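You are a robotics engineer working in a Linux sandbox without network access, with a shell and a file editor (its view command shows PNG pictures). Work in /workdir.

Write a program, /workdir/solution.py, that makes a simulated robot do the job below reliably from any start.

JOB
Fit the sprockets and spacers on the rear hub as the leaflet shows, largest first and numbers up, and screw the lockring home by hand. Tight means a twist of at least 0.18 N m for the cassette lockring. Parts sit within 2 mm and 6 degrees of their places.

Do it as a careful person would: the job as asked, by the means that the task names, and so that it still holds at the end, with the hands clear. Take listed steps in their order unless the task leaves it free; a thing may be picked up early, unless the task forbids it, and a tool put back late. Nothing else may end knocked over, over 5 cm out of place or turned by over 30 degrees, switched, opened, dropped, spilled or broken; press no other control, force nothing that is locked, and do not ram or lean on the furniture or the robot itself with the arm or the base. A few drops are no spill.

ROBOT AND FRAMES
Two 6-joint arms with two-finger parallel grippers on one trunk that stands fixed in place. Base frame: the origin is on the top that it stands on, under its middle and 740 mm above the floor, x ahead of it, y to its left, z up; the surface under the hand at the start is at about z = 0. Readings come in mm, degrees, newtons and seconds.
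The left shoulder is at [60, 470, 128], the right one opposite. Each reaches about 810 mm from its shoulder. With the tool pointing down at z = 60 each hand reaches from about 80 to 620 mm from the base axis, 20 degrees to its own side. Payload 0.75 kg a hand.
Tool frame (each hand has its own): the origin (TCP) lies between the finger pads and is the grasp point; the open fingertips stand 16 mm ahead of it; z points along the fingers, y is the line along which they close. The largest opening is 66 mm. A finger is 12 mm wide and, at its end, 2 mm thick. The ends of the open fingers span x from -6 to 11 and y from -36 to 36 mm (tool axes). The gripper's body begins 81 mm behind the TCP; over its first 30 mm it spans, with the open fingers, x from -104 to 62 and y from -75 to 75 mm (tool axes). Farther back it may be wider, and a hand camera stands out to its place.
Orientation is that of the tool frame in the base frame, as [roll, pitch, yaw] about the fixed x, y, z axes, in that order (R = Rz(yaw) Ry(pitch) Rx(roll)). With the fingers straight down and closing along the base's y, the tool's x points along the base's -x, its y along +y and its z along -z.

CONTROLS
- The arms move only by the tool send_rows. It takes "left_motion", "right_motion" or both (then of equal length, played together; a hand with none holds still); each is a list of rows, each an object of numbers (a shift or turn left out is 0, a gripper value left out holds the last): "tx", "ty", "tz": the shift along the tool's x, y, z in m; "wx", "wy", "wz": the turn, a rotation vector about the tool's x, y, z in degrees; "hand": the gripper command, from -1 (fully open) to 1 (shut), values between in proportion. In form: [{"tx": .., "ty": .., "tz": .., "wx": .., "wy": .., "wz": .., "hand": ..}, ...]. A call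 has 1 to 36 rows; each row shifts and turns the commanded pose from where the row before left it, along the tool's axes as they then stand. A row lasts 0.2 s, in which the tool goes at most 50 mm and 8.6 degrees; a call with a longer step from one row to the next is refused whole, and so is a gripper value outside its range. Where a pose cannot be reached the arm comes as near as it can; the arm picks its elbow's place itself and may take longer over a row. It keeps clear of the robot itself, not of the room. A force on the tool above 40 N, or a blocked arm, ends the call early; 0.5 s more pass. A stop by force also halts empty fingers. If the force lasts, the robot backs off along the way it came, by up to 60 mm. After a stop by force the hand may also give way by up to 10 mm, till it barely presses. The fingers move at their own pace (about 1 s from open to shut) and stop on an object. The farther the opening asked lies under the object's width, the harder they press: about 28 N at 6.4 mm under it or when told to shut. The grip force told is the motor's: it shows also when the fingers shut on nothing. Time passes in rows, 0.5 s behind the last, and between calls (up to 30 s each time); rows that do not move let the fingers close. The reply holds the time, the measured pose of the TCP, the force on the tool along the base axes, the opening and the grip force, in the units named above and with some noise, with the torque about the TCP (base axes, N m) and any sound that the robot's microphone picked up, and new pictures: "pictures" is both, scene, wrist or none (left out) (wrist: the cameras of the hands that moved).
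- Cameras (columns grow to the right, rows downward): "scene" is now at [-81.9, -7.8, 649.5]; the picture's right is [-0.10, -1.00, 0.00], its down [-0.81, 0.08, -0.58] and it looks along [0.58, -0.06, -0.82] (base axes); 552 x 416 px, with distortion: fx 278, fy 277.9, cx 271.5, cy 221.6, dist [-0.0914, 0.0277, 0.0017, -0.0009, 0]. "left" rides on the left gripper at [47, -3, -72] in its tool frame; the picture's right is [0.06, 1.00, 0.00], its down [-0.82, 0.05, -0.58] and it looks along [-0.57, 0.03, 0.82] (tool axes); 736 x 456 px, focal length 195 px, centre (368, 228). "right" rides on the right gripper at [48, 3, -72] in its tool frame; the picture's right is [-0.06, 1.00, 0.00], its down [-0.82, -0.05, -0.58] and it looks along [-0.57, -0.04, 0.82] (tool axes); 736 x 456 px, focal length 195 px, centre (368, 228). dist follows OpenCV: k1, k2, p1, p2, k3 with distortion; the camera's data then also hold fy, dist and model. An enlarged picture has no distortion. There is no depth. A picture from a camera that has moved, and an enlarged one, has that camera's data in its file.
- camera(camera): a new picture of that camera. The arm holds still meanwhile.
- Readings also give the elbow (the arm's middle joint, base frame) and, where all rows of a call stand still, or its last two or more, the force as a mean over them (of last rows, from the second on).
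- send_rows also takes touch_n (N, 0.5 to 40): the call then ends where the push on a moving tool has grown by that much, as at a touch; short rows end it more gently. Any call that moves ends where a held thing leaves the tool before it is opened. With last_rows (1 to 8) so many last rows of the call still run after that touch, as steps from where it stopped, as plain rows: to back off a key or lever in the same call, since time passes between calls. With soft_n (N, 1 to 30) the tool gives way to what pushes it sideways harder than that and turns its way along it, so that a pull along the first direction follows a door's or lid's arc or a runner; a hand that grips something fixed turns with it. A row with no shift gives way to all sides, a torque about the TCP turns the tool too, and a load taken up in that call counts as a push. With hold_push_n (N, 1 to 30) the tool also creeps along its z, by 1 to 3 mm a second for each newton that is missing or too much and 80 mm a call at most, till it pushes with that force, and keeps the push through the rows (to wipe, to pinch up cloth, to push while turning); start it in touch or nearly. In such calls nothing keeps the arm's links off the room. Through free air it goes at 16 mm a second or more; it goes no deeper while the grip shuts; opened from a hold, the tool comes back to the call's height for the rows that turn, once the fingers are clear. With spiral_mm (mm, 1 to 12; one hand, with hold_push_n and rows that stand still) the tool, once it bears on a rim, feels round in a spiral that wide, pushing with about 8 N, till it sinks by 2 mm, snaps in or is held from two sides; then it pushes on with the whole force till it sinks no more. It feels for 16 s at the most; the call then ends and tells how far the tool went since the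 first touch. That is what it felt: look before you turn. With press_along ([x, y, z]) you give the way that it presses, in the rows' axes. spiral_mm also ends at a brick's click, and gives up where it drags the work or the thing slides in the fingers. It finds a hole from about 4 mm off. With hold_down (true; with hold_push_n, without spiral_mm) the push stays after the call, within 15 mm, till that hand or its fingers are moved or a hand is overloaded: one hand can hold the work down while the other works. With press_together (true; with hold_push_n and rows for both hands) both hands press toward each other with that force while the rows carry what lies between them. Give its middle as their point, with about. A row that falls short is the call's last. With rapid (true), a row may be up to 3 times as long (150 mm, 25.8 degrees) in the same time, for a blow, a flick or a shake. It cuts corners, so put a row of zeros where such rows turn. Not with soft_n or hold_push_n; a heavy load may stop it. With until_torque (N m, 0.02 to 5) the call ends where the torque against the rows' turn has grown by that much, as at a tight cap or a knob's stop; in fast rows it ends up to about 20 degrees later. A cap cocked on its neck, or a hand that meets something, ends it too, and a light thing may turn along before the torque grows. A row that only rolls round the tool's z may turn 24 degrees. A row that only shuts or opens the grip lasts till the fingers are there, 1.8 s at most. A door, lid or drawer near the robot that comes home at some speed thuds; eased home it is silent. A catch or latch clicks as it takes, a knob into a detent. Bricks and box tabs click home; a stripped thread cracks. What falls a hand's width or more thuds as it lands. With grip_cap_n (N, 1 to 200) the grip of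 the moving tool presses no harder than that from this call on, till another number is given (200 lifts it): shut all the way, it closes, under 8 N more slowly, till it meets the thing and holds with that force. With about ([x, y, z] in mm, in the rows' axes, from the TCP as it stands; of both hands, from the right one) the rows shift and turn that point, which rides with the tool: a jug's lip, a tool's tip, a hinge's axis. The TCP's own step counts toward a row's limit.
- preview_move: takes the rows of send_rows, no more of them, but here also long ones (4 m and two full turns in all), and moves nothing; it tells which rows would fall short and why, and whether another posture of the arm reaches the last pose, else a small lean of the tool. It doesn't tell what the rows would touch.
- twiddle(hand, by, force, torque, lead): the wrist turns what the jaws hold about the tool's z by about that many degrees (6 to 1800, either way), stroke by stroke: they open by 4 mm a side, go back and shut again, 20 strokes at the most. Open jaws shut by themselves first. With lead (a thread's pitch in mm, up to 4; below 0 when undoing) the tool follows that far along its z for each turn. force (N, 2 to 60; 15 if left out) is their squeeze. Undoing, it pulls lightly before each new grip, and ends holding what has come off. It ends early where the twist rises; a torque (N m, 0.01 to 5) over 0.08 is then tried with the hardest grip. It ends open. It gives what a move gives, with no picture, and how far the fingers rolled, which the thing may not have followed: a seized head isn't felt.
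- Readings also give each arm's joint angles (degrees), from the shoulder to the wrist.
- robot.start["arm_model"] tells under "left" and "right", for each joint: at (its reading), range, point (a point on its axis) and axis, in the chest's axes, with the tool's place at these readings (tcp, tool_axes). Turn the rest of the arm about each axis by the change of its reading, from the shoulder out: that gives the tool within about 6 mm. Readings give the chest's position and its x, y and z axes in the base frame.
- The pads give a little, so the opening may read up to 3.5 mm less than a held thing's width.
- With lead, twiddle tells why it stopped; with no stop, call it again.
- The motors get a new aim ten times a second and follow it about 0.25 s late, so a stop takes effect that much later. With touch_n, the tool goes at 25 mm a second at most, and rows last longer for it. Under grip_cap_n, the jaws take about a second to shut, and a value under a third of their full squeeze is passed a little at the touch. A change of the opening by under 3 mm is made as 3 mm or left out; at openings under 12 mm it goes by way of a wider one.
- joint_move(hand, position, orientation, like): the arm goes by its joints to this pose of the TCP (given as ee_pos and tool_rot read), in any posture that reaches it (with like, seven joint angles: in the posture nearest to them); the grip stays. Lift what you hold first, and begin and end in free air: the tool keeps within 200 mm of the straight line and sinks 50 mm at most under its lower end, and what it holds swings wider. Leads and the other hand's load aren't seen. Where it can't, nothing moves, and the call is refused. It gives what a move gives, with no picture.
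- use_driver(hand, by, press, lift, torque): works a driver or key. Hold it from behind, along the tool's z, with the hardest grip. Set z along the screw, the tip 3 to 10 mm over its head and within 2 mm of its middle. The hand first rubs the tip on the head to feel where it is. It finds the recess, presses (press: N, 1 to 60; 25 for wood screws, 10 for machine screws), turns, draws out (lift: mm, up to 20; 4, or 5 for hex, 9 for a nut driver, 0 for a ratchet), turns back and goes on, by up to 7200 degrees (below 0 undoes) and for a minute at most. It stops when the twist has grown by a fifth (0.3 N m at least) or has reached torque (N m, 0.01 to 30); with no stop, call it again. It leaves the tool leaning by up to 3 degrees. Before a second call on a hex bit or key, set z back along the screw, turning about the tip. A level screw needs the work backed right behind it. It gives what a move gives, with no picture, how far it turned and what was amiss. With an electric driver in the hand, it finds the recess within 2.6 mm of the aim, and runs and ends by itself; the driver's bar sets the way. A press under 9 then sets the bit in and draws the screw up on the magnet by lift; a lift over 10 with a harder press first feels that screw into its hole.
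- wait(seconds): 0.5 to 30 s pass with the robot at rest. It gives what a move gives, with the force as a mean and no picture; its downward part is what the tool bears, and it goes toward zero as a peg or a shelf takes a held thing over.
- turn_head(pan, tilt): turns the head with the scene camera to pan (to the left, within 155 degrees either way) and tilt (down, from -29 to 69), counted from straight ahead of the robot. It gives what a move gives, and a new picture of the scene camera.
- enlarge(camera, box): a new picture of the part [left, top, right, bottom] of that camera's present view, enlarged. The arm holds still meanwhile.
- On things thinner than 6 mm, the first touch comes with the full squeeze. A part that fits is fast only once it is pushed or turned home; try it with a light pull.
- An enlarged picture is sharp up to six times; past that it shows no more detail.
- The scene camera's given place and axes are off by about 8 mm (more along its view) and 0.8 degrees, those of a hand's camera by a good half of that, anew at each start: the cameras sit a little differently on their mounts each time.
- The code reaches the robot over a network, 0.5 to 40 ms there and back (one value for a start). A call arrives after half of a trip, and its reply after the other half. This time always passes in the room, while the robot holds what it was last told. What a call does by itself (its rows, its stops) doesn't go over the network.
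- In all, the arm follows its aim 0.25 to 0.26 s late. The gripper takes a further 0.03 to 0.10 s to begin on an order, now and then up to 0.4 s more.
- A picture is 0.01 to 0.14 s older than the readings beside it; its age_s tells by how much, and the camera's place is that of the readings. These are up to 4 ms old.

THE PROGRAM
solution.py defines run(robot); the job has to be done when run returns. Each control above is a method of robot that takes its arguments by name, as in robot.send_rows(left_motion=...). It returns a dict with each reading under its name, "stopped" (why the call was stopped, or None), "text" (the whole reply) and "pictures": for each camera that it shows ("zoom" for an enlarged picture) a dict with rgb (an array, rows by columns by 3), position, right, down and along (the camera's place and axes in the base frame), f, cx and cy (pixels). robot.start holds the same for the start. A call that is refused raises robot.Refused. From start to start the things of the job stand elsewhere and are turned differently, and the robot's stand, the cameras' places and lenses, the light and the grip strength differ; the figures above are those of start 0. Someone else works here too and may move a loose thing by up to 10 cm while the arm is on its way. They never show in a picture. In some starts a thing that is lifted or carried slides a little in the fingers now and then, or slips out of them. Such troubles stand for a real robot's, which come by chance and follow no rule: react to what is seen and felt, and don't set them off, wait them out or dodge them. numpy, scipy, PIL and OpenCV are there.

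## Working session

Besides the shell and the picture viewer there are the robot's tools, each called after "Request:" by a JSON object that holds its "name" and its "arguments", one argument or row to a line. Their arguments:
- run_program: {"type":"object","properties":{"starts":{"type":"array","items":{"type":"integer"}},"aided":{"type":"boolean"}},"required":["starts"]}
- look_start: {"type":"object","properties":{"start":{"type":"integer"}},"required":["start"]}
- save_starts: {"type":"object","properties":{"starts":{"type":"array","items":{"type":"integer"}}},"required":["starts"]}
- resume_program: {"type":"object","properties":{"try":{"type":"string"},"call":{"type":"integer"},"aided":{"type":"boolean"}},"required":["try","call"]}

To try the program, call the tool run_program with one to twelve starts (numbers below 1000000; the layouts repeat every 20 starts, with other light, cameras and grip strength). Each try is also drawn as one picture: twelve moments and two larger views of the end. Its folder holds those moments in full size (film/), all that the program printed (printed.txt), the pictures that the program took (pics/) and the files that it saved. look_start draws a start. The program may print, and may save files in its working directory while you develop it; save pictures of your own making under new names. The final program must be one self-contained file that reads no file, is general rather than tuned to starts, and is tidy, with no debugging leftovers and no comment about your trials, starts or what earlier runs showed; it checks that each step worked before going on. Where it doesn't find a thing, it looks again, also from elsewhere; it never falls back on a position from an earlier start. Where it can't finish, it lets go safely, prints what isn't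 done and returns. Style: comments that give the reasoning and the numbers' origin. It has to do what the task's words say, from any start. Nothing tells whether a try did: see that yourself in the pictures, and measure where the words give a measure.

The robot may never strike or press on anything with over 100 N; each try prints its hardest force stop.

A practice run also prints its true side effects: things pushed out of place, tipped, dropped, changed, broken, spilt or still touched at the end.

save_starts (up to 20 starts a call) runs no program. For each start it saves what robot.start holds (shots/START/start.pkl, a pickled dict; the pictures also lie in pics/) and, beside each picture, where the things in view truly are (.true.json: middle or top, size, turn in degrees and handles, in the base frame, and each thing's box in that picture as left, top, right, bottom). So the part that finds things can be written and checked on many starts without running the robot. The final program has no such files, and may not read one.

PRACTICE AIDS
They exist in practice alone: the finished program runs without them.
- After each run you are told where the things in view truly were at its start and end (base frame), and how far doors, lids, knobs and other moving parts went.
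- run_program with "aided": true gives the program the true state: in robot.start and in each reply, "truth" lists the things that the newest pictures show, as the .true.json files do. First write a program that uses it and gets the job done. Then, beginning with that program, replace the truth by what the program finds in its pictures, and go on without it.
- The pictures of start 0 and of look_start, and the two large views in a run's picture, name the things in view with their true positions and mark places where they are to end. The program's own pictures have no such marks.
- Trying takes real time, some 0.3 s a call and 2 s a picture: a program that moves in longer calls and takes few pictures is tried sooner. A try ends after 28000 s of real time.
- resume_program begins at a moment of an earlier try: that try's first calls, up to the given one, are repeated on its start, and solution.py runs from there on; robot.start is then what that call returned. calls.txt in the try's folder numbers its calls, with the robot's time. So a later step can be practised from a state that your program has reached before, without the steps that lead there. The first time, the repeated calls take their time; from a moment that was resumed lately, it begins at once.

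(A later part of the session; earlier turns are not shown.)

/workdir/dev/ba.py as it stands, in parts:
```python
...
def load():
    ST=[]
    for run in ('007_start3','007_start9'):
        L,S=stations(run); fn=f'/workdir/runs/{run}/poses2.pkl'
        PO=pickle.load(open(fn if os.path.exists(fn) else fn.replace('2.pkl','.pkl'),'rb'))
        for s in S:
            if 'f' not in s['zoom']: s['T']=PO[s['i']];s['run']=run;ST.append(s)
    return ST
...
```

```bash
mkdir -p /workdir/src; cd /workdir/src; cat > a_geom.py <<'E'
import cv2
import numpy as np
from scipy.optimize import least_squares
from scipy.spatial.transform import Rotation

DEG = np.pi / 180
UP = np.array([0.0, 0.0, 1.0])


# ---------------------------------------------------------------------------
# Poses: 4 x 4 matrices in mm.  A twist is a shift and a rotation vector (rad).
# ---------------------------------------------------------------------------

def turn(vector):
    return cv2.Rodrigues(np.asarray(vector, float))[0]


def turn_vector(matrix):
    return Rotation.from_matrix(matrix).as_rotvec()


def pose(place=(0, 0, 0), axes=None):
    T = np.eye(4)
    T[:3, 3] = place
    if axes is not None:
        T[:3, :3] = axes
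    return T


def flat_pose(x, y, z, yaw=0.0):
    return pose((x, y, z), turn(UP * yaw))


def inverse(T):
    return pose(-T[:3, :3].T @ T[:3, 3], T[:3, :3].T)


def apply(T, points):
    return np.asarray(points) @ T[:3, :3].T + T[:3, 3]


def nudged(T, twist):
    """T moved by a twist in its own axes."""
    return T @ pose(twist[:3], turn(twist[3:]))


def twist_between(A, B):
    """The twist that nudges A into B."""
    D = inverse(A) @ B
    return np.r_[D[:3, 3], turn_vector(D[:3, :3])]


def raised(T, height):
    return pose(UP * height) @ T


def nearest_rotation(columns):
    U, _, V = np.linalg.svd(np.array(columns, float).T)
    return U @ V


def yaw_of(T):
    return np.arctan2(T[1, 0] - T[0, 1], T[0, 0] + T[1, 1])


def tilt_of(T):
    return np.arccos(np.clip(T[2, 2], -1, 1))


def wrapped(angle, period=2 * np.pi):
    return (angle + period / 2) % period - period / 2


def spread(mm, degrees):
    """Six standard deviations of a twist."""
    return np.r_[np.broadcast_to(mm, 3), np.broadcast_to(degrees, 3) * DEG]


def polar(radius, angle):
    return np.stack([radius * np.cos(angle), radius * np.sin(angle)], -1)

E
cat > b_vision.py <<'E'

# ---------------------------------------------------------------------------
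# Pictures and edge fitting
# ---------------------------------------------------------------------------

def blueness(rgb):
    return 4 * (rgb[..., 2] - rgb[..., 0]) / (rgb.sum(-1) + 40)


def woodiness(rgb):
    return (rgb[..., 0] - rgb[..., 2] + 0.3 * rgb[..., 1]) / 130


def redness(rgb):
    return 3 * (rgb[..., 0] - rgb[..., 1]) / (rgb.sum(-1) + 40)


def brightness(rgb):
    return np.sqrt(np.maximum(rgb.mean(-1), 0)) / 8


def darkness(rgb):
    return -brightness(rgb)


class Edges:
    """Points on a thing's edges, in its own frame.

    `along` is the edge's direction, with the thing on its left as seen from the
    camera.  `tint` is a colour measure that is higher on the thing than beside
    it, or None where that depends on the background.  `wall` is how far the
    side goes down from the edge: where the side shows, its foot is the outline.
    """

    def __init__(self, points, along, tint=None, wall=0.0):
        self.points = np.array(points, float)
        self.along = along / np.linalg.norm(along, axis=1, keepdims=True)
        self.tint, self.wall = tint, wall

    def outline(self, eye):
        """The points that make the outline for a camera at `eye`."""
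        if not self.wall:
            return self.points
        shows = np.sum(np.cross(self.along, UP) * (eye - self.points), 1) > 0
        return self.points - np.outer(shows, UP * self.wall)


def circle(radius, z, count, centre=(0, 0), hole=False, **looks):
    angle = np.arange(count) * 2 * np.pi / count
    along = np.c_[-np.sin(angle), np.cos(angle), 0 * angle]
    return Edges(np.c_[polar(radius, angle) + centre, z + 0 * angle], -along if hole else along, **looks)


def polygon(corners, z, step, margin, **looks):
    """The sides of a counter-clockwise polygon, short of its corners by `margin`."""
    corners = np.c_[corners, np.full(len(corners), z)]
    points, along = [], []
    for a, b in zip(corners, np.roll(corners, -1, 0)):
        length = np.linalg.norm(b - a)
        for t in np.linspace(margin, length - margin, max(2, round(length / step))):
            points.append(a + (b - a) * t / length)
            along.append(b - a)
    return Edges(points, np.array(along), **looks)


def rectangle(x, y):
    return np.array([(-x, -y), (x, -y), (x, y), (-x, y)])


def merged(edges):
    return Edges(np.vstack([e.points for e in edges]), np.vstack([e.along for e in edges]),
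                 edges[0].tint, edges[0].wall)


class View:
    """A picture, with the pose of its camera in the frame of the board."""

    def __init__(self, picture, camera):
        self.rgb = np.asarray(picture["rgb"], np.float32)
        self.camera, self.focal = camera, picture["f"]
        self.centre = np.array([picture["cx"], picture["cy"]]) - 0.5
        self.size = np.array(self.rgb.shape[1::-1])
        self.hidden = np.zeros(self.rgb.shape[:2], np.float32)
        self.blurred = {}

    def pixels(self, in_camera):
        return self.centre + self.focal * in_camera[..., :2] / np.maximum(in_camera[..., 2:], 1.0)

    def project(self, points):
        return self.pixels(apply(inverse(self.camera), points))

    def scale(self, point):
        """Pixels per mm at a point."""
        return self.focal / max(apply(inverse(self.camera), point)[2], 20.0)

    @staticmethod
    def sample(image, pixels):
        flat = pixels.reshape(-1, 2).astype(np.float32)
        rows = np.vstack([flat, np.zeros((-len(flat) % 4096, 2), np.float32)]).reshape(-1, 4096, 2)
        values = cv2.remap(image, rows, None, cv2.INTER_LINEAR, borderMode=cv2.BORDER_REPLICATE)
        return values.reshape(-1, *image.shape[2:])[:len(flat)].reshape(pixels.shape[:-1] + image.shape[2:])

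    def colour(self, pixels, blur=0.8):
        if blur not in self.blurred:
            self.blurred[blur] = cv2.GaussianBlur(self.rgb, (0, 0), blur)
        return self.sample(self.blurred[blur], pixels)

    def shows(self, pixels, margin=2.0):
        inside = np.all((pixels > margin) & (pixels < self.size - 1 - margin), -1)
        return inside & (self.sample(self.hidden, pixels) < 0.01)

    def hide(self, corners):
        """Leave out what lies behind the convex body with these corners."""
        hull = cv2.convexHull(np.clip(self.project(corners), -9000, 9000).astype(np.int32))
        cv2.fillConvexPoly(self.hidden, hull, 1.0)

    def trace(self, points, along, poses):
        """Pixels and outward normals of edge points, for one pose or a stack of them."""
        T = inverse(self.camera) @ poses
        axes = np.swapaxes(T[..., :3, :3], -1, -2)
        in_camera = points @ axes + T[..., None, :3, 3]
        pixels = self.pixels(in_camera)
        way = self.pixels(in_camera + 0.01 * along @ axes) - pixels
        normals = way[..., ::-1] * [-1, 1] / (np.linalg.norm(way, axis=-1, keepdims=True) + 1e-12)
        return pixels, normals, self.shows(pixels) & (in_camera[..., 2] > 15)

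    def match(self, edges, T, reach):
        """For each edge point, the likeliest colour step within `reach` pixels across it."""
        points = edges.outline(apply(inverse(T), self.camera[:3, 3]))
        pixels, normals, visible = self.trace(points, edges.along, T)
        points, pixels, normals = points[visible], pixels[visible], normals[visible]
        if not len(points):
            return points, pixels, normals, 0
        across = np.arange(-np.ceil(reach) - 1, np.ceil(reach) + 1.1, 0.5)
        line = pixels[:, None] + across[:, None] * normals[:, None]
        colours = self.colour(line)
        step = np.linalg.norm(colours[:, 2:] - colours[:, :-2], axis=2)
        before, here, after = step[:, :-2], step[:, 1:-1], step[:, 2:]
        peak = (here >= before) & (here >= after) & (here > 4) & self.shows(line[:, 2:-2])
        merit = np.sqrt(here)
        if edges.tint:
            tint = edges.tint(colours)
            merit = np.sqrt(np.clip(tint[:, :-4] - tint[:, 4:], 0, None))
            peak &= merit > 0.2
        merit = peak * merit * np.exp(-0.5 * (across[2:-2] / reach) ** 2)
        best = np.arange(len(points)), merit.argmax(1)
        curve = np.minimum(before[best] - 2 * here[best] + after[best], -1e-6)
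        shift = across[best[1] + 2] + 0.25 * (before[best] - after[best]) / curve
        found = peak[best]
        return points[found], (pixels + shift[:, None] * normals)[found], normals[found], len(points)

    def score(self, shape, poses, slack):
        """How well each of many poses puts the shape on colour steps, give or take `slack` pixels."""
        total = 0.0
        for edges in shape:
            points = edges.outline(apply(inverse(poses[len(poses) // 2]), self.camera[:3, 3]))
            pixels, normals, visible = self.trace(points, edges.along, poses)
            blur = round(max(1.0, slack / 2))
            inner, outer = (self.colour(pixels + side * slack * normals, blur) for side in (-1, 1))
            if edges.tint:
                step = edges.tint(inner) - edges.tint(outer)
            else:
                step = np.linalg.norm(inner - outer, axis=-1) / 150
            total = total + np.sum(visible * np.clip(step, -0.1, 0.5), -1)
        return total


class Fit:
    """The pose at which a shape's edges meet those in the pictures.

    `sights` pairs views with shapes (lists of Edges), `doubt` is the spread of
    the guess and `reaches` the narrowing search, in mm.  `share` is the part of
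    the visible points that found their edge, `weight` the information matrix.
    """

    def __init__(self, sights, guess, doubt, reaches, start=None):
        T = guess if start is None else start
        for reach in reaches:
            matches, self.visible = [], 0
            for view, shape in sights:
                span = np.clip(reach * view.scale(T[:3, 3]), 2.0, 40.0)
                for edges in shape:
                    *match, visible = view.match(edges, T, span)
                    matches.append((view, max(0.4, 0.2 * span), *match))
                    self.visible += visible
            for _ in range(4):
                self.weight, self.found = np.zeros((6, 6)), 0
                pull = twist_between(guess, T) / doubt ** 2
                for view, noise, points, pixels, normals in matches:
                    to_camera = inverse(view.camera) @ T
                    seen = apply(to_camera, points)
                    miss = np.sum((view.pixels(seen) - pixels) * normals, 1)
                    slope = np.c_[normals, -np.sum(normals * seen[:, :2], 1) / seen[:, 2]]
                    slope = (slope * view.focal / seen[:, 2:]) @ to_camera[:3, :3]
                    slope = np.c_[slope, np.cross(points, slope)]
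                    # Neighbouring points err alike, so each counts as no better than a pixel.
                    trust = 1 / (1 + (miss / noise) ** 2) ** 2 / max(1.0, noise) ** 2
                    self.weight += slope.T @ (slope * trust[:, None])
                    pull += slope.T @ (miss * trust)
                    self.found += np.sum(np.abs(miss) < 0.8)
                T = nudged(T, -np.linalg.solve(self.weight + np.diag(doubt ** -2.0), pull))
        self.pose = T
        self.share = self.found / max(self.visible, 1)

E
cat > c_arm.py <<'E'

# ---------------------------------------------------------------------------
# The arms
# ---------------------------------------------------------------------------

class Trouble(Exception):
    """A step did not work out."""


def hand_axes(heading, lean, camera_ahead):
    """Tool axes with the fingers leaning by `lean` from straight down toward `heading`.

    They close across the heading.  The camera is on the side that they lean
    toward (it then looks nearly straight down), or on the other.
    """
    down = np.diag([1.0, -1.0, -1.0]) if camera_ahead else np.diag([-1.0, 1.0, -1.0])
    return turn(UP * heading) @ turn([0, -lean, 0]) @ down


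def camera_pose(picture):
    return pose(picture["position"], nearest_rotation([picture[k] for k in ("right", "down", "along")]))


class Arm:
    """One arm: its joints as they read, where the hand then truly is, and its moves.

    The true hand is found by a calibration of 19 numbers: the zero of each
    joint, how three joints bend under the hand's weight, the camera's seat, and
    the place and turn of the base against the board.
    """

    JOINTS = [0, 1, 3, 4, 5, 6]  # the third reading belongs to no joint
    DOUBT = np.r_[np.array([1, 1, 1, 3, 3, 4]) * DEG, [1e-5, 1e-5, 4e-5], spread(6, 0.5), [20, 20, 1.5, 0.06]]
    # Friction leaves each moving joint this far behind its command (measured).
    LAG = np.array([0.12, 0.6, 0.28, 0.1, 0.1, 0.06]) * DEG

    def __init__(self, robot, side):
        self.robot, self.side = robot, side
        start = robot.start
        model = start["arm_model"][side]
        chest = pose(start["chest position"], nearest_rotation(start["chest axes"]))
        self.q0 = np.array(model["at"])[self.JOINTS] * DEG
        self.limits = np.array(model["range"])[self.JOINTS] * DEG
        self.pivots = apply(chest, np.array(model["point"])[self.JOINTS])
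        self.axes = np.array(model["axis"])[self.JOINTS] @ chest[:3, :3].T
        self.axes /= np.linalg.norm(self.axes, axis=1, keepdims=True)
        self.tool0 = chest @ pose(model["tcp"], nearest_rotation(model["tool_axes"]))
        self.board = np.eye(4)
        self.calibration = np.zeros(len(self.DOUBT))
        self.board_fits, self.finger_fits = [], []
        self.take(start)
        self.mount = inverse(self.chain(self.q)[0]) @ camera_pose(start["pictures"][side])
        self.aim = self.q.copy()  # the command, as far as it is known
        self.bias = np.zeros(6)  # what the command differs by, apart from the lag

    # Kinematics

    def chain(self, q):
        """The tool's pose in the base frame, and its Jacobian."""
        T, axes, pivots = np.eye(4), [], []
        for axis, pivot, angle in zip(self.axes, self.pivots, q - self.q0):
            axes.append(T[:3, :3] @ axis)
            pivots.append(apply(T, pivot))
            R = turn(axis * angle)
            T = T @ pose(pivot - R @ pivot, R)
        T = T @ self.tool0
        return T, np.vstack([np.cross(axes, T[:3, 3] - pivots).T, np.transpose(axes)])

    def tool(self, q=None, calibration=None):
        """The true pose of the tool in the frame of the board."""
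        q = self.q if q is None else q
        c = self.calibration if calibration is None else calibration
        bend = np.zeros(6)
        bend[[1, 2, 4]] = c[6:9] * self.chain(q)[1][2, [1, 2, 4]]
        return inverse(self.board @ flat_pose(*c[15:])) @ self.chain(q + c[:6] + bend)[0]

    def seat(self, calibration=None):
        """The true pose of the camera in the tool's frame."""
        return nudged(self.mount, (self.calibration if calibration is None else calibration)[9:15])

    def solve(self, goal, q, true=True):
        """Joint readings near q that put the tool at `goal`, or None."""
        lever = np.array([1, 1, 1, 200, 200, 200])
        to_base = self.board[:3, :3] if true else np.eye(3)
        for _ in range(50):
            T, jacobian = self.chain(q + true * self.calibration[:6])
            T = self.tool(q) if true else T
            miss = lever * np.r_[to_base @ (goal[:3, 3] - T[:3, 3]),
                                 to_base @ turn_vector(goal[:3, :3] @ T[:3, :3].T)]
            if np.linalg.norm(miss) < 0.005:
                return q
            jacobian = jacobian * lever[:, None]
            step = np.linalg.solve(jacobian.T @ jacobian + np.eye(6), jacobian.T @ miss)
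            q = q + step * min(1.0, 0.3 / np.abs(step).max())
        return None

    def room(self, q):
        """How far the joints are from a limit, a stretched elbow or a straight wrist."""
        if q is None:
            return -np.inf
        return min(np.min(q - self.limits[:, 0]) - 2 * DEG, np.min(self.limits[:, 1] - q) - 2 * DEG,
                   q[2] - 24 * DEG, 158 * DEG - q[2], q[4] - 14 * DEG)

    def posture(self, goal):
        """The elbow-up posture for a pose, or None if there is none."""
        for roll in (0.0, 2.0, -2.0):
            q = self.solve(goal, np.r_[self.q0[0], 0.0, 80 * DEG, 0.0, 80 * DEG, roll])
            if q is not None:
                q[5] = wrapped(q[5])
                return q if self.room(q) > 0 else None
        return None

    def calibrate(self):
        """Fit the calibration to all that the camera has seen of the board and the fingers."""
        def misses(c):
            rows = [c / self.DOUBT]
            for q, camera, root in self.board_fits:
                rows.append(root @ twist_between(np.eye(4), self.tool(q, c) @ self.seat(c) @ inverse(camera)))
            for seat, root in self.finger_fits:
                rows.append(root @ twist_between(np.eye(4), self.seat(c) @ inverse(seat)))
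            return np.concatenate(rows)
        result = least_squares(misses, self.calibration, x_scale=self.DOUBT, max_nfev=12)
        self.calibration = result.x
        return result.fun[len(self.DOUBT):].reshape(-1, 6)

    # Readings and pictures

    def take(self, reply):
        side = self.side
        axes = Rotation.from_euler("xyz", reply[side + "_tool_rot"], degrees=True).as_matrix()
        q = np.array(reply[side + "_joint angles"])[self.JOINTS] * DEG
        exact = self.solve(pose(reply[side + "_ee_pos"], axes), q, true=False)
        self.q = q if exact is None else exact  # the pose is told more finely than the joints
        self.opening = reply[side + "_opening"]
        self.force = np.array(reply[side + "_force"])
        self.reply = reply

    def view(self, picture):
        q = self.solve(camera_pose(picture) @ inverse(self.mount), self.q, true=False)
        self.q = self.q if q is None else q
        return View(picture, self.tool() @ self.seat())

    def look(self):
        return self.view(self.robot.camera(camera=self.side)["pictures"][self.side])

    def look_at(self, point, radius):
        """An enlarged picture of a ball round a point."""
        lens = self.robot.start["pictures"][self.side]
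        size = np.array(lens["rgb"].shape[1::-1])
        x, y, z = apply(inverse(self.tool() @ self.seat()), point)
        if z < 20:
            raise Trouble("the %s camera faces away from what it should see" % self.side)
        centre = np.array([lens["cx"], lens["cy"]]) + lens["f"] * np.array([x, y]) / z
        # Past six times an enlargement shows no more.
        half = size / 2 * np.clip(2 * radius * lens["f"] * np.linalg.norm([x, y, z]) / z ** 2 / size[1], 1 / 6, 1)
        centre = np.clip(centre, half, size - half)
        box = [int(round(v)) for v in np.r_[centre - half, centre + half]]
        return self.view(self.robot.enlarge(camera=self.side, box=box)["pictures"]["zoom"])

    # Moves

    def send(self, aims, hand=None, rest=2, **options):
        """Command these joint values, a row each, and rest.  Returns why it stopped, or None."""
        rows, before = [], self.chain(self.aim)[0]
        for self.aim in aims:
            after = self.chain(self.aim)[0]
            step = twist_between(before, after) / [1000, 1000, 1000, DEG, DEG, DEG]
            rows.append(dict(zip(("tx", "ty", "tz", "wx", "wy", "wz"), map(float, step))))
            before = after
        rows += [{} for _ in range(rest)]
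        if hand is not None:
            rows[0]["hand"] = float(hand)
        for first in range(0, len(rows), 36):
            self.take(self.robot.send_rows(**{self.side + "_motion": rows[first:first + 36]}, **options))
            if self.reply["stopped"] or np.abs(self.aim - self.bias - self.q).max() > 4 * DEG:
                self.aim, self.bias = self.q.copy(), np.zeros(6)
                return self.reply["stopped"] or "the arm fell short"
        return None

    def follow(self, path, **options):
        """Take the joints through a path, leading each by its lag."""
        start, aims = self.q, []
        lead = np.clip(self.aim - self.bias - self.q, -self.LAG, self.LAG)
        for before, q in zip([start] + path, path):
            lead = np.clip(lead + 4 * (q - before), -self.LAG, self.LAG)
            aims.append(q + self.bias + lead)
        stopped = self.send(aims, **options)
        if stopped:
            raise Trouble("the %s arm was stopped: %s" % (self.side, stopped))
        return lead

    def line(self, goal, speed, q=None):
        """The joint path of a straight move, easing in and out; `speed` in mm a row."""
        q = self.q if q is None else q
        start = self.tool(q)
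        twist = twist_between(start, goal)
        length = max(np.linalg.norm(twist[:3]), np.linalg.norm(twist[3:]) * 300)
        count = max(1, int(np.ceil(1.6 * length / speed)))
        path = []
        for t in np.arange(1, count + 1) / count:
            q = self.solve(nudged(start, twist * t * t * (3 - 2 * t)), q)
            if self.room(q) < -1 * DEG:
                raise Trouble("the %s arm cannot reach that far" % self.side)
            path.append(q)
        return path

    def swing(self, goal, speed=40.0):
        """The path straight through joint space to the joint values `goal`."""
        steps = [self.q + (goal - self.q) * t for t in np.linspace(0, 1, 11)]
        poses = [self.chain(q)[0] for q in steps]
        twists = np.array([twist_between(a, b) for a, b in zip(poses, poses[1:])])
        length = 10 * max(np.linalg.norm(twists[:, :3], axis=1).max(), np.linalg.norm(twists[:, 3:], axis=1).max() * 300)
        count = max(1, int(np.ceil(1.6 * length / speed)))
        return [self.q + (goal - self.q) * t * t * (3 - 2 * t) for t in np.arange(1, count + 1) / count]

    def go(self, path, **options):
        """A move through free air, which also tells how the command lies against the readings."""
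        lead = self.follow(path, **options)
        self.bias = self.aim - self.q - lead

    def move(self, goal, speed=30.0, **options):
        self.go(self.line(goal, speed), **options)

    def grip(self, opening, **options):
        """Ask for an opening in mm; the fingers take a second from open to shut."""
        hand = np.clip(1 - opening / 33.0, -1, 1)
        return self.send([], hand=hand, rest=4 + int(abs(opening - self.opening) / 13), **options)

E
cat > d_models.py <<'E'

# ---------------------------------------------------------------------------
# The work board and the parts, measured in enlarged pictures.  The board's frame
# has its origin under the board's middle, on the table, with x away from the robot.
# ---------------------------------------------------------------------------

BOARD_TOP = 30.0
BOARD_HALF = (130.0, 270.0)
PEG_TOP = 52.0
RIB_TOP = 48.0  # the parts rest on ribs round the pegs
PEGS = [(-80, 89), (-80, 157), (-80, 225), (60, -215), (-65, -115), (55, -110), (-65, -210)]
HUB_PLACE = (30.0, 0.0)
HUB_TOP = 153.0
SPLINE_PITCH = 40 * DEG

BOARD = [polygon(rectangle(*BOARD_HALF), BOARD_TOP, 6, 5, tint=blueness),
         merged([circle(13.9, PEG_TOP, 20, peg, tint=woodiness) for peg in PEGS])]


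def teeth(count, z, wall):
    """A sprocket's outline, for a 12.7 mm chain, with a gap toward -y."""
    tip = 6.35 / np.sin(np.pi / count) + 1.7

    def outline(u):
        depth = np.interp(np.abs(u - np.round(u)), [0, .06, .12, .18, .25, .32, .38, .44, .5],
                          [5.16, 4.97, 4.57, 3.62, 2.18, 0.93, 0.05, 0, 0])
        return np.c_[polar(tip - depth, (u / count - 0.25) * 2 * np.pi), z + 0 * u]
    u = np.add.outer(np.arange(count), [-.45, -.3, -.2, -.09, 0, .09, .2, .3, .45]).ravel()
    return Edges(outline(u), outline(u + 0.015) - outline(u - 0.015), wall=wall)


def bore(z, wall):
    """The splined bore: nine notches, one toward -y."""
    points, along = [], []
    for notch in np.arange(9) * SPLINE_PITCH - np.pi / 2:
        for radius, degrees in ((17.44, -5), (17.44, 0), (17.44, 5), (16.25, 15), (16.25, 20), (16.25, 25)):
            points.append(polar(radius, notch + degrees * DEG))
            along.append(polar(1, notch + (degrees - 90) * DEG))
        for side in (-1, 1):
            points.append(polar(16.9, notch + side * 10.1 * DEG))
            along.append(polar(side, notch + side * 10.1 * DEG))
    flat = np.zeros(len(points))
    return Edges(np.c_[points, flat + z], np.c_[along, flat], wall=wall)


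# The hub, with its origin in the middle of its top: the nut in the recess, the rim, the spoke holes.
NUT = polygon(polar(7.61, (np.arange(6) * 60 - 90) * DEG), -2.7, 1.2, 0.8, tint=brightness)
RIM = circle(14.13, 0, 60, hole=True)
SPOKE_HOLES = merged([circle(1.27, -39.6, 6, polar(25.03, k * np.pi / 8), tint=brightness) for k in range(16)])

SHAPES = {
    'cluster': [teeth(28, 2.2, 2.2), teeth(21, 12.2, 0), bore(12.2, 0)],
    '17': [teeth(17, 2, 2), bore(2, 0)], '15': [teeth(15, 2, 2), bore(2, 0)], '13': [teeth(13, 2, 2), bore(2, 0)],
    '11': [teeth(11, 5, 2), bore(5, 0)],
    'spacer': [circle(20.85, 2.8, 72, tint=redness, wall=2.8), circle(17.6, 2.8, 72, hole=True, tint=redness, wall=2.8)],
    'lock': [circle(19.06, 14, 60), circle(10.41, 14, 48, hole=True)],
}


def find_board(picture, distortion):
    """The board's pose in the base frame, to about 15 mm, from the head's camera; or None."""
    cell = 4.0
    x, y = np.meshgrid(np.arange(-100, 800, cell), np.arange(-600, 600, cell), indexing="ij")
    seen = apply(inverse(camera_pose(picture)), np.dstack([x, y, BOARD_TOP + 0 * x]))
    flat = seen[..., :2] / np.maximum(seen[..., 2:], 1.0)
    square = np.minimum(np.sum(flat ** 2, -1, keepdims=True), 2.0)
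    view = View(picture, np.eye(4))
    pixels = view.centre + view.focal * flat * (1 + distortion[0] * square + distortion[1] * square ** 2)
    rgb = view.colour(pixels)
    lit = view.shows(pixels) & (rgb.mean(-1) > 35)  # the black arms tell nothing either way
    blue = np.where(lit, np.where(blueness(rgb) > 0.3, 1.0, -1.0), 0.0).astype(np.float32)
    best = (0.0, None)
    u, v = np.meshgrid(*[np.arange(-85, 86) * cell] * 2, indexing="ij")
    for yaw in np.arange(-30, 31, 2) * DEG:
        beyond = np.maximum(np.abs(u * np.cos(yaw) + v * np.sin(yaw)) - BOARD_HALF[0],
                            np.abs(v * np.cos(yaw) - u * np.sin(yaw)) - BOARD_HALF[1])
        band = (-np.sign(beyond) * (np.abs(beyond) < 24)).astype(np.float32)
        merit = cv2.filter2D(blue, -1, band, borderType=cv2.BORDER_CONSTANT) / np.abs(band).sum()
        at = np.unravel_index(merit.argmax(), merit.shape)
        if merit[at] > best[0]:
            best = (merit[at], flat_pose(x[at], y[at], 0, yaw))
    return best


def sight_board(arm, view, coarse):
    """Add what a wide picture shows of the board to the arm's calibration."""
    starts = [np.eye(4)]
    if coarse:
        steps = np.arange(-coarse, coarse + 0.1, 2) * DEG
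        poses = np.array([view.camera @ pose((0, 0, z), turn((a, b, c))) @ inverse(view.camera)
                          for z in (-12, 0, 12) for a in steps for b in steps for c in steps])
        starts = poses[np.argsort(-view.score(SPARSE_BOARD, poses, 4.0))[:4]]
    fits = [Fit([(view, BOARD)], np.eye(4), spread(40, 10), (10, 6, 3, 1, 1), start) for start in starts]
    return max(fits, key=lambda fit: fit.found)


SPARSE_BOARD = [Edges(e.points[::3], e.along[::3], e.tint) for e in BOARD]


def root_of(weight):
    values, vectors = np.linalg.eigh(weight)
    return np.sqrt(np.maximum(values, 0))[:, None] * vectors.T

E
cat > /workdir/dev/t1.py <<'E'
import pickle,time,sys
exec(''.join(open('/workdir/src/'+f).read() for f in ('a_geom.py','b_vision.py','c_arm.py','d_models.py')))
np.set_printoptions(precision=2,suppress=True,linewidth=170)
for i in range(20):
    s=pickle.load(open(f'/workdir/shots/{i}/start.pkl','rb'));p=s['pictures']['scene']
    if i==0: print(p.keys(),s.keys())
    import json,glob
    tr=json.load(open(glob.glob(f'/workdir/shots/{i}/pics/*scene.true.json')[0])); tr=tr if isinstance(tr,list) else tr['things']
    B=[t['centre'] for t in tr if 'board' in t['name']][0]
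    t=time.time();m,T=find_board(p,p['dist']);print(i,round(m,2),T[:2,3]-B[:2],round(yaw_of(T)/DEG),round(time.time()-t,2))
E
python3 /workdir/dev/t1.py
```

```text
dict_keys(['position', 'right', 'down', 'along', 'f', 'cx', 'cy', 'fy', 'dist', 'model', 'age_s', 'rgb']) dict_keys(['stopped', 'text', 'clock', 'left_ee_pos', 'left_tool_rot', 'left_force', 'left_moment', 'left_opening', 'left_gripper_force', 'left_joint angles', 'left_elbow', 'right_ee_pos', 'right_tool_rot', 'right_force', 'right_moment', 'right_opening', 'right_gripper_force', 'right_joint angles', 'right_elbow', 'chest position', 'chest axes', 'head pan, tilt', 'pictures', 'arm_model'])
0 0.7 [ 0. -4.] 0 0.14
1 0.82 [-10.  -6.] 0 0.13
2 0.82 [-12. -20.] 0 0.12
3 0.67 [-12.   4.] 0 0.12
4 0.84 [ 8. -8.] 0 0.12
5 0.87 [12.  8.] 0 0.12
6 0.76 [  4. -10.] 0 0.12
7 0.73 [-8.  0.] 0 0.12
8 0.8 [ 8. -6.] 0 0.12
9 0.78 [2. 8.] 0 0.12
10 0.85 [-4. 12.] 0 0.12
11 0.8 [ 0. -2.] 0 0.12
12 0.64 [10.  2.] 0 0.12
13 0.8 [-8.  4.] 0 0.11
14 0.83 [4. 0.] 0 0.12
15 0.78 [ 4. -4.] 0 0.12
16 0.73 [  4. -12.] 0 0.12
17 0.9 [4. 4.] 0 0.12
18 0.84 [8. 0.] 0 0.12
19 0.81 [-16.   0.] 0 0.12
```

```bash
cd /workdir; df -h . | tail -1; du -sh runs/007_start3; cat > dev/log.py <<'E'

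import pickle, time, traceback
np.set_printoptions(precision=2, suppress=True, linewidth=170)
class Logged:
    def __init__(s, robot):
        s.r = robot; s.start = robot.start; s.Refused = robot.Refused; s.log = []; s.truth = {}; s.add('start', {}, robot.start); s.notes = []
    def add(s, name, k, r):
        r = dict(r)
        for t in r.get('truth') or []: s.truth[t['name'] + ('' if 'spacer' not in t['name'] else str(sum(1 for u in r['truth'][:r['truth'].index(t)] if 'spacer' in u['name'])))] = t
        if r.get('pictures'): r['pictures'] = {c: dict(p, rgb=cv2.imencode('.png', np.ascontiguousarray(p['rgb']))[1]) for c, p in r['pictures'].items()}
        s.log.append((name, k, r))
    def __getattr__(s, name):
        def f(**k):
            r = getattr(s.r, name)(**k); s.add(name, k, r); return r
        return f
    def note(s, tag, **k): s.notes.append((len(s.log) - 1, tag, k))
    def save(s): pickle.dump((s.log, s.notes), open('log.pkl', 'wb'))
def run(robot):
    r = Logged(robot)
    try: experiment(r)
    except Exception: traceback.print_exc(); print(traceback.format_exc()[-1500:])
    finally: r.save()
E
cat > src/e_cal.py <<'E'

TIP = 16.0  # the fingertips stand this far ahead of the tool's origin


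def tips_at(place, axes):
    """The tool pose that puts the point between the fingertips at `place`."""
    return pose(np.asarray(place, float) - TIP * axes[:, 2], axes)


def azimuth(arm, place):
    x, y = np.asarray(place[:2]) - apply(inverse(arm.board), arm.pivots[0])[:2]
    return np.arctan2(y, x)


def park(arm, **options):
    sign = 1 if arm.side == "left" else -1
    goal = inverse(arm.board) @ pose((230, 380 * sign, 260), hand_axes(-0.6 * sign, 0.2, False))
    arm.go(arm.swing(arm.posture(goal)), **options)


STATIONS = [(-70, 120, 230, 10, 0, False), (-90, 170, 140, 60, -15, False), (-60, 110, 200, -60, 5, False),
            (-50, 40, 200, 0, 25, False), (-20, 40, 200, 30, 30, True), (-40, 170, 130, 40, 20, True),
            (20, 170, 140, 70, 0, True)]


def calibrate(arm):
    sign = 1 if arm.side == "left" else -1
    for x, y, z, heading, lean, ahead in STATIONS:
        place = (x, y * sign, z)
        q = arm.posture(tips_at(place, hand_axes(azimuth(arm, place) + sign * heading * DEG, lean * DEG, ahead)))
        if q is None:
            print('no posture', place)
            continue
        arm.go(arm.swing(q))
        view = arm.look()
        fit = sight_board(arm, view, (8, 6, 4, 4, 2, 2, 2)[len(arm.board_fits)])
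        arm.board_fits.append((arm.q, inverse(fit.pose) @ view.camera, root_of(fit.weight)))
        misses = arm.calibrate()
        d = twist_between(view.camera, inverse(fit.pose) @ view.camera)
        print(arm.side, fit.found, '%.2f' % fit.share, d[:3], d[3:] / DEG, np.linalg.norm(misses, axis=1))

E
cat > dev/t2.py <<'E'
import pickle,time,sys,glob
exec(''.join(open(f).read() for f in sorted(glob.glob('/workdir/src/[a-e]_*.py'))))
np.set_printoptions(precision=0,suppress=True,linewidth=170)
class R: pass
for B in [(240,20),(340,20),(340,70),(240,70)]:
    r=R();r.start=pickle.load(open(f'/workdir/shots/0/start.pkl','rb'))
    for side in('left','right'):
        arm=Arm(r,side);arm.board=flat_pose(*B,0);sign = 1 if arm.side == "left" else -1
        out=[]
        for x, y, z, heading, lean, ahead in STATIONS:
            place = (x, y * sign, z)
            q = arm.posture(tips_at(place, hand_axes(azimuth(arm, place) + sign * heading * DEG, lean * DEG, ahead)))
            if q is None: out.append(None);continue
            P=arm.swing(q); low=min(arm.tool(p)[2,3] for p in P);arm.q=q
            out.append((int(q[2]/DEG),int(q[5]/DEG),int(low),len(P)))
        print(B,side,out)
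E
python3 dev/t2.py
```

```text
/dev/vda        252G  2.6G   79G   4% /
283M	runs/007_start3
(240, 20) left [(89, 9, 245, 13), (110, 49, 155, 12), (94, -62, 155, 26), (100, 0, 211, 14), (99, -133, 211, 32), (124, -121, 145, 7), (105, -110, 145, 10)]
(240, 20) right [(80, 9, 245, 14), (102, 50, 155, 12), (85, -62, 155, 26), (91, 0, 211, 14), (90, -135, 211, 32), (118, -123, 145, 7), (97, -110, 145, 10)]
(340, 20) left [(78, 9, 245, 10), (100, 50, 155, 12), (83, -62, 155, 26), (91, 0, 211, 13), (88, -135, 211, 32), (114, -123, 145, 7), (89, -110, 145, 10)]
(340, 20) right [(68, 9, 246, 11), (92, 51, 155, 12), (74, -62, 155, 26), (82, 0, 211, 13), (79, -137, 211, 32), (107, -124, 145, 7), (81, -110, 145, 10)]
(340, 70) left [(88, 9, 245, 9), (109, 49, 155, 12), (93, -62, 155, 27), (100, 0, 211, 13), (98, -134, 211, 32), (121, -122, 145, 6), (97, -110, 145, 10)]
(340, 70) right [(52, 9, 245, 12), (80, 52, 155, 12), (58, -61, 155, 26), (68, 0, 211, 14), (65, -139, 211, 32), (98, -126, 145, 7), (69, -110, 145, 10)]
(240, 70) left [(98, 9, 246, 13), (119, 47, 155, 12), (103, -63, 155, 26), (109, 0, 211, 13), (108, -132, 211, 32), (132, -120, 145, 7), (113, -110, 145, 10)]
(240, 70) right [(65, 9, 245, 14), (90, 51, 155, 12), (71, -62, 155, 26), (79, 0, 211, 14), (77, -137, 211, 32), (108, -124, 145, 7), (86, -110, 145, 10)]
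```

```bash
cd /workdir; cat > dev/x1.py <<'E'
def fine(arm, goal, tries=6):
    q = arm.solve(goal, arm.q)
    way = q - arm.solve(raised(goal, 8), q)
    sign = np.where(np.abs(way) > 0.02 * DEG, np.sign(way), 1)
    way = sign * np.maximum(np.abs(way), 0.6 * DEG)
    trim = arm.bias + sign * arm.LAG
    out = []
    for k in range(tries):
        arm.send([q + trim - way - 2 * sign * arm.LAG] * 2, rest=0)
        arm.send([q + trim - way * t for t in (0.6, 0.35, 0.2, 0.1, 0.04, 0)], rest=2)
        d = twist_between(goal, arm.tool()); tip = apply(arm.tool(), [0, 0, TIP]) - apply(goal, [0, 0, TIP])
        out.append('(%.2f %.2f %.2f|%.2f)' % (*tip, np.linalg.norm(d[3:]) / DEG))
        trim = trim + (q - arm.q) * (1 if k < 2 else 0.6)
    print(' '.join(out))
    down = []
    for k in range(1, 6):
        q2 = arm.solve(raised(goal, -2.0 * k), q); q1 = arm.solve(raised(goal, -2.0 * k + 1), q)
        base = arm.aim - (q if k == 1 else qq); qq = q2
        arm.send([base + q1, base + q2], rest=2)
        down.append('(%.2f %.2f %.2f)' % tuple(apply(arm.tool(), [0, 0, TIP]) - apply(raised(goal, -2.0 * k), [0, 0, TIP])))
    print('   down', ' '.join(down))

def experiment(robot):
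    m, board = find_board(robot.start['pictures']['scene'], robot.start['pictures']['scene']['dist'])
    L, R = Arm(robot, 'left'), Arm(robot, 'right')
    for a in (L, R): a.board = board; park(a)
    for a in (L, R):
        calibrate(a); c = a.calibration
        print(c[:6] / DEG, c[6:9] * 1e5, c[9:12], c[12:15] / DEG, c[15:18], c[18] / DEG)
        robot.note('cal', side=a.side, c=c.copy(), board=board, mount=a.mount)
        s = 1 if a is L else -1
        a.go(a.swing(a.posture(tips_at((-10, 60 * s, 200), hand_axes(azimuth(a, (30, 0)) + s * 25 * DEG, 30 * DEG, True)))))
        for dx, dy in ((0, 0), (3, -2), (-4, 5)):
            g = tips_at((30 + dx, dy, 178), hand_axes(azimuth(a, (30, 0)) + s * 25 * DEG, 30 * DEG, True))
            a.move(raised(g, 8)); fine(a, g)
        a.move(raised(g, -5))
        v = a.look_at((30, 0, 150), 25)
        f = Fit([(v, [NUT, RIM, SPOKE_HOLES])], flat_pose(30, 0, HUB_TOP), spread((1, 1, .5), (.2, .2, 1)), (2, 1, .5, .3))
        print('hub', f.pose[:3, 3], yaw_of(f.pose) / DEG, f.found, f.share); robot.note('hub', T=f.pose, cam=v.camera)
        a.move(raised(g, 15))
        a.go(a.swing(a.posture(tips_at((-20, 40 * s, 120), hand_axes(azimuth(a, (30, 0)) + s * 25 * DEG, 30 * DEG, True)) @ pose((0, 0, -90)))))
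        a.go(a.swing(a.posture(tips_at((-30, 150 * s, 110), hand_axes(azimuth(a, (30, 0)) + s * 25 * DEG, 30 * DEG, True)))))
        for o in (66, 50, 34, 20):
            a.grip(o); v = a.look_at(apply(a.tool(), (0, 0, 10)), 35); robot.note('fingers', side=a.side, o=a.opening, cam=v.camera, tool=a.tool())
        a.grip(66)
        park(a)
    for hd, o in ((0, 66), (-90, 66), (-90, 20), (-45, 40), (-135, 40)):
        L.grip(o)
        L.go(L.swing(L.posture(tips_at((-80, 70, 190), hand_axes(hd * DEG, 0, False)))))
        R.go(R.swing(R.posture(tips_at((-100, -90, 180), hand_axes(80 * DEG, 50 * DEG, False)))))
        v = R.look_at(apply(L.tool(), (0, 0, -10)), 35); robot.note('side', o=L.opening, cam=v.camera, tool=L.tool())
E
cat > build.sh <<'E'
#!/bin/bash
cd /workdir; cat src/[a-z]_*.py dev/log.py dev/$1.py > solution.py; python3 -m py_compile solution.py
E
chmod +x build.sh; ./build.sh x1
```

```text
(no output)
```

Request:
{"name": "run_program", "arguments": {
  "starts": [0,4],
  "aided": true
}}

```text
start 0: the program ran to its end; ended at 144 s after 86 calls; force stops 0; side effects: none; picture: runs/009_start0/film.png
truly, at the start (base frame, mm): sprocket cluster middle [385.0, 195.0, 54.0], turned -90.0 degrees; spacer ring middle [260.0, 245.0, 50.0], turned -90.0 degrees; seventeen-tooth sprocket middle [400.0, -195.0, 49.0], turned -90.0 degrees; spacer ring middle [260.0, 177.0, 50.0], turned -90.0 degrees; fifteen-tooth sprocket middle [275.0, -95.0, 49.0], turned -90.0 degrees; spacer ring middle [260.0, 109.0, 50.0], turned -90.0 degrees; thirteen-tooth sprocket middle [395.0, -90.0, 49.0], turned -90.0 degrees; collared sprocket middle [275.0, -190.0, 51.0], turned -90.0 degrees; cassette lockring middle [258.0, 20.0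, 37.0], turned -90.0 degrees; rear hub middle [370.0, 20.0, 92.0], turned -90.0 degrees; cassette work board middle [340.0, 20.0, 26.0], turned -90.0 degrees; cassette leaflet middle [609.0, 77.0, 133.0], turned -84.0 degrees
truly, at the end (base frame, mm): sprocket cluster middle [385.0, 195.0, 54.0], turned -90.0 degrees; spacer ring middle [260.0, 245.0, 50.0], turned -90.0 degrees; seventeen-tooth sprocket middle [400.0, -195.0, 49.0], turned -90.0 degrees; spacer ring middle [260.0, 177.0, 50.0], turned -90.0 degrees; fifteen-tooth sprocket middle [275.0, -95.0, 49.0], turned -90.0 degrees; spacer ring middle [260.0, 109.0, 50.0], turned -90.0 degrees; thirteen-tooth sprocket middle [395.0, -90.0, 49.0], turned -90.0 degrees; collared sprocket middle [275.0, -190.0, 51.0], turned -90.0 degrees; cassette lockring middle [258.0, 20.0, 37.0], turned -90.0 degrees; rear hub middle [370.0, 20.0, 92.0], turned -90.0 degrees; cassette work board middle [340.0, 20.0, 26.0], turned -90.0 degrees
.92 -1.76] [-0.44 -0.4  -0.24] [3.02 2.75 1.01]
left 186 0.75 [-0.25  0.24 -1.41] [ 0.14 -0.7  -0.9 ] [3.72 3.21 1.2  1.63]
left 288 0.72 [-0.61 -0.54  0.01] [-0.32  0.26  0.15] [3.67 4.45 2.43 1.38 1.76]
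left 117 0.58 [-0.16 -0.27  0.67] [-0.21  0.05  0.11] [3.58 4.39 3.02 1.34 2.91 3.6 ]
left 221 0.58 [-0.27 -2.53  0.41] [-0.24 -0.14 -0.07] [3.12 5.69 2.37 2.17 4.22 3.83 3.68]
[-0.15 -0.3   0.05  0.44  3.48 -3.18] [-0.17  0.83  1.42] [-1.94 -4.64 10.51] [ 0.32 -0.28 -0.12] [-10.31   3.65   2.38] 0.15404418662478983
(0.96 0.28 -0.28|0.24) (1.43 0.45 0.91|0.19) (-1.29 -0.33 -0.75|0.16) (-0.37 -0.13 0.21|0.14) (0.45 -0.55 0.71|0.13) (0.71 0.27 0.21|0.09)
   down (0.25 0.02 -1.47) (0.08 0.32 -1.07) (0.32 0.10 0.54) (-0.38 0.45 -1.35) (-0.09 0.12 0.16)
(1.09 0.27 0.70|0.26) (-0.52 1.32 2.40|0.44) (0.11 -0.46 0.13|0.23) (1.39 1.56 -0.58|0.25) (-1.20 -1.22 0.32|0.11) (0.99 -0.25 0.30|0.21)
   down (0.85 -0.42 -0.08) (0.37 -0.66 -0.88) (0.46 -1.10 0.51) (0.10 -0.34 -0.68) (-0.43 -0.50 -0.66)
(-0.27 0.46 3.90|0.34) (0.77 0.92 -1.29|0.16) (-1.12 -0.74 2.23|0.13) (-0.04 -0.11 -0.96|0.42) (-0.27 0.80 -0.75|0.24) (0.94 -0.75 1.92|0.41)
   down (0.60 -1.01 1.74) (-0.23 -0.15 -1.25) (-0.08 -0.67 0.25) (-0.29 -0.88 -0.33) (-0.07 -0.38 0.07)
hub [ 28.68   0.03 154.59] -0.040153808769374855 146 0.7604166666666666
Traceback (most recent call last):
  File "solution.py", line 677, in run
    try: experiment(r)
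         ~~~~~~~~~~^^^
  File "solution.py", line 725, in experiment
    park(a)
    ~~~~^^^
  File "solution.py", line 634, in park
    arm.go(arm.swing(arm.posture(goal)), **options)
    ~~~~~~^^^^^^^^^^^^^^^^^^^^^^^^^^^^^^^^^^^^^^^^^
  File "solution.py", line 503, in go
    lead = self.follow(path, **options)
  File "solution.py", line 474, in follow
    raise Trouble("the %s arm was stopped: %s" % (self.side, stopped))
<run_path>.Trouble: the left arm was stopped: the arm fell short
Traceback (most recent call last):
  File "solution.py", line 677, in run
    try: experiment(r)
         ~~~~~~~~~~^^^
  File "solution.py", line 725, in experiment
    park(a)
    ~~~~^^^
  File "solution.py", line 634, in park
    arm.go(arm.swing(arm.posture(goal)), **options)
    ~~~~~~^^^^^^^^^^^^^^^^^^^^^^^^^^^^^^^^^^^^^^^^^
  File "solution.py", line 503, in go
    lead = self.follow(path, **options)
  File "solution.py", line 474, in follow
    raise Trouble("the %s arm was stopped: %s" % (self.side, stopped))
<run_path>.Trouble: the left arm was stopped: the arm fell short

start 4: the program ran to its end; ended at 144 s after 86 calls; force stops 0; side effects: none; picture: runs/009_start4/film.png
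truly, at the start (base frame, mm): sprocket cluster middle [285.0, 195.0, 54.0], turned -90.0 degrees; spacer ring middle [160.0, 245.0, 50.0], turned -90.0 degrees; seventeen-tooth sprocket middle [300.0, -195.0, 49.0], turned -90.0 degrees; spacer ring middle [160.0, 177.0, 50.0], turned -90.0 degrees; fifteen-tooth sprocket middle [175.0, -95.0, 49.0], turned -90.0 degrees; spacer ring middle [160.0, 109.0, 50.0], turned -90.0 degrees; thirteen-tooth sprocket middle [295.0, -90.0, 49.0], turned -90.0 degrees; collared sprocket middle [175.0, -190.0, 51.0], turned -90.0 degrees; cassette lockring middle [158.0, 20.0, 37.0], turned -90.0 degrees; rear hub middle [270.0, 20.0, 92.0], turned -90.0 degrees; cassette work board middle [240.0, 20.0, 26.0], turned -90.0 degrees; cassette leaflet middle [517.0, 79.0, 133.0], turned -85.0 degrees
truly, at the end (base frame, mm): sprocket cluster middle [285.0, 195.0, 54.0], turned -90.0 degrees; spacer ring middle [160.0, 245.0, 50.0], turned -90.0 degrees; seventeen-tooth sprocket middle [300.0, -195.0, 49.0], turned -90.0 degrees; spacer ring middle [160.0, 177.0, 50.0], turned -90.0 degrees; fifteen-tooth sprocket middle [175.0, -95.0, 49.0], turned -90.0 degrees; spacer ring middle [160.0, 109.0, 50.0], turned -90.0 degrees; thirteen-tooth sprocket middle [295.0, -90.0, 49.0], turned -90.0 degrees; collared sprocket middle [175.0, -190.0, 51.0], turned -90.0 degrees; cassette lockring middle [158.0, 20.0, 37.0], turned -90.0 degrees; rear hub middle [270.0, 20.0, 92.0], turned -90.0 degrees; abrasives box middle [560.0, 505.0, 35.0], turned -86.0 degrees; spares tin middle [560.0, -465.0, 28.0], turned -96.0 degrees; cassette work board middle [240.0, 20.0, 26.0], turned -90.0 degrees; cassette leaflet middle [517.0,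 79.0, 133.0], turned -85.0 degrees
0.7  -0.8  -0.18] [ 0.03 -0.03  0.05] [1.14 1.5  0.67]
left 199 0.79 [ 1.04 -0.47 -1.58] [ 0.08 -0.08 -0.1 ] [1.61 1.78 0.46 1.28]
left 298 0.76 [ 0.89 -0.3  -0.04] [-0.    0.04 -0.08] [1.6  1.76 1.62 1.9  1.02]
left 156 0.72 [ 0.26  0.05 -0.09] [ 0.06 -0.08 -0.  ] [1.63 1.84 1.45 2.25 1.26 1.37]
left 217 0.61 [ 0.62 -2.28 -0.43] [-0.32 -0.1  -0.07] [1.73 2.27 2.63 2.1  0.98 1.5  2.75]
[-0.    0.84 -1.11 -0.41 -0.16 -1.  ] [ 1.4  -0.41 -1.94] [ 2.   -2.15 -7.24] [-0.38 -0.2  -0.14] [-3.26  7.    0.02] 0.06181747099312019
(2.26 -1.47 0.38|0.27) (-0.19 0.92 0.04|0.05) (0.60 0.37 -1.51|0.29) (-1.26 -0.84 -0.01|0.26) (-1.00 -1.11 -0.45|0.11) (0.20 0.32 1.64|0.13)
   down (-0.71 -0.20 1.13) (-1.11 0.16 0.83) (-1.23 0.45 0.60) (-1.11 0.51 0.92) (-0.81 -0.40 0.91)
(0.65 0.15 -0.14|0.29) (-0.05 -0.09 -0.43|0.19) (1.84 0.18 0.94|0.20) (-0.88 0.33 0.40|0.33) (0.13 0.26 -0.06|0.20) (-0.40 -0.31 -0.54|0.23)
   down (-0.70 -0.13 0.05) (-0.93 -0.16 -0.27) (-0.48 -0.35 -0.26) (-0.16 -0.54 0.53) (-1.39 -0.67 -0.39)
(1.00 1.03 2.82|0.63) (-0.88 -0.96 0.77|0.33) (-0.19 -0.19 -1.29|0.27) (0.78 0.41 0.40|0.25) (-1.39 -0.64 0.05|0.09) (-0.01 0.02 0.06|0.19)
   down (0.12 0.32 -0.65) (0.33 -0.11 0.66) (0.42 -0.74 0.35) (-0.70 -0.86 -0.57) (-0.49 -1.18 0.64)
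hub [ 30.22   0.36 154.46] 0.00034623409143508927 153 0.796875
Traceback (most recent call last):
  File "solution.py", line 677, in run
    try: experiment(r)
         ~~~~~~~~~~^^^
  File "solution.py", line 725, in experiment
    park(a)
    ~~~~^^^
  File "solution.py", line 634, in park
    arm.go(arm.swing(arm.posture(goal)), **options)
    ~~~~~~^^^^^^^^^^^^^^^^^^^^^^^^^^^^^^^^^^^^^^^^^
  File "solution.py", line 503, in go
    lead = self.follow(path, **options)
  File "solution.py", line 474, in follow
    raise Trouble("the %s arm was stopped: %s" % (self.side, stopped))
<run_path>.Trouble: the left arm was stopped: the arm fell short
Traceback (most recent call last):
  File "solution.py", line 677, in run
    try: experiment(r)
         ~~~~~~~~~~^^^
  File "solution.py", line 725, in experiment
    park(a)
    ~~~~^^^
  File "solution.py", line 634, in park
    arm.go(arm.swing(arm.posture(goal)), **options)
    ~~~~~~^^^^^^^^^^^^^^^^^^^^^^^^^^^^^^^^^^^^^^^^^
  File "solution.py", line 503, in go
    lead = self.follow(path, **options)
  File "solution.py", line 474, in follow
    raise Trouble("the %s arm was stopped: %s" % (self.side, stopped))
<run_path>.Trouble: the left arm was stopped: the arm fell short
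```

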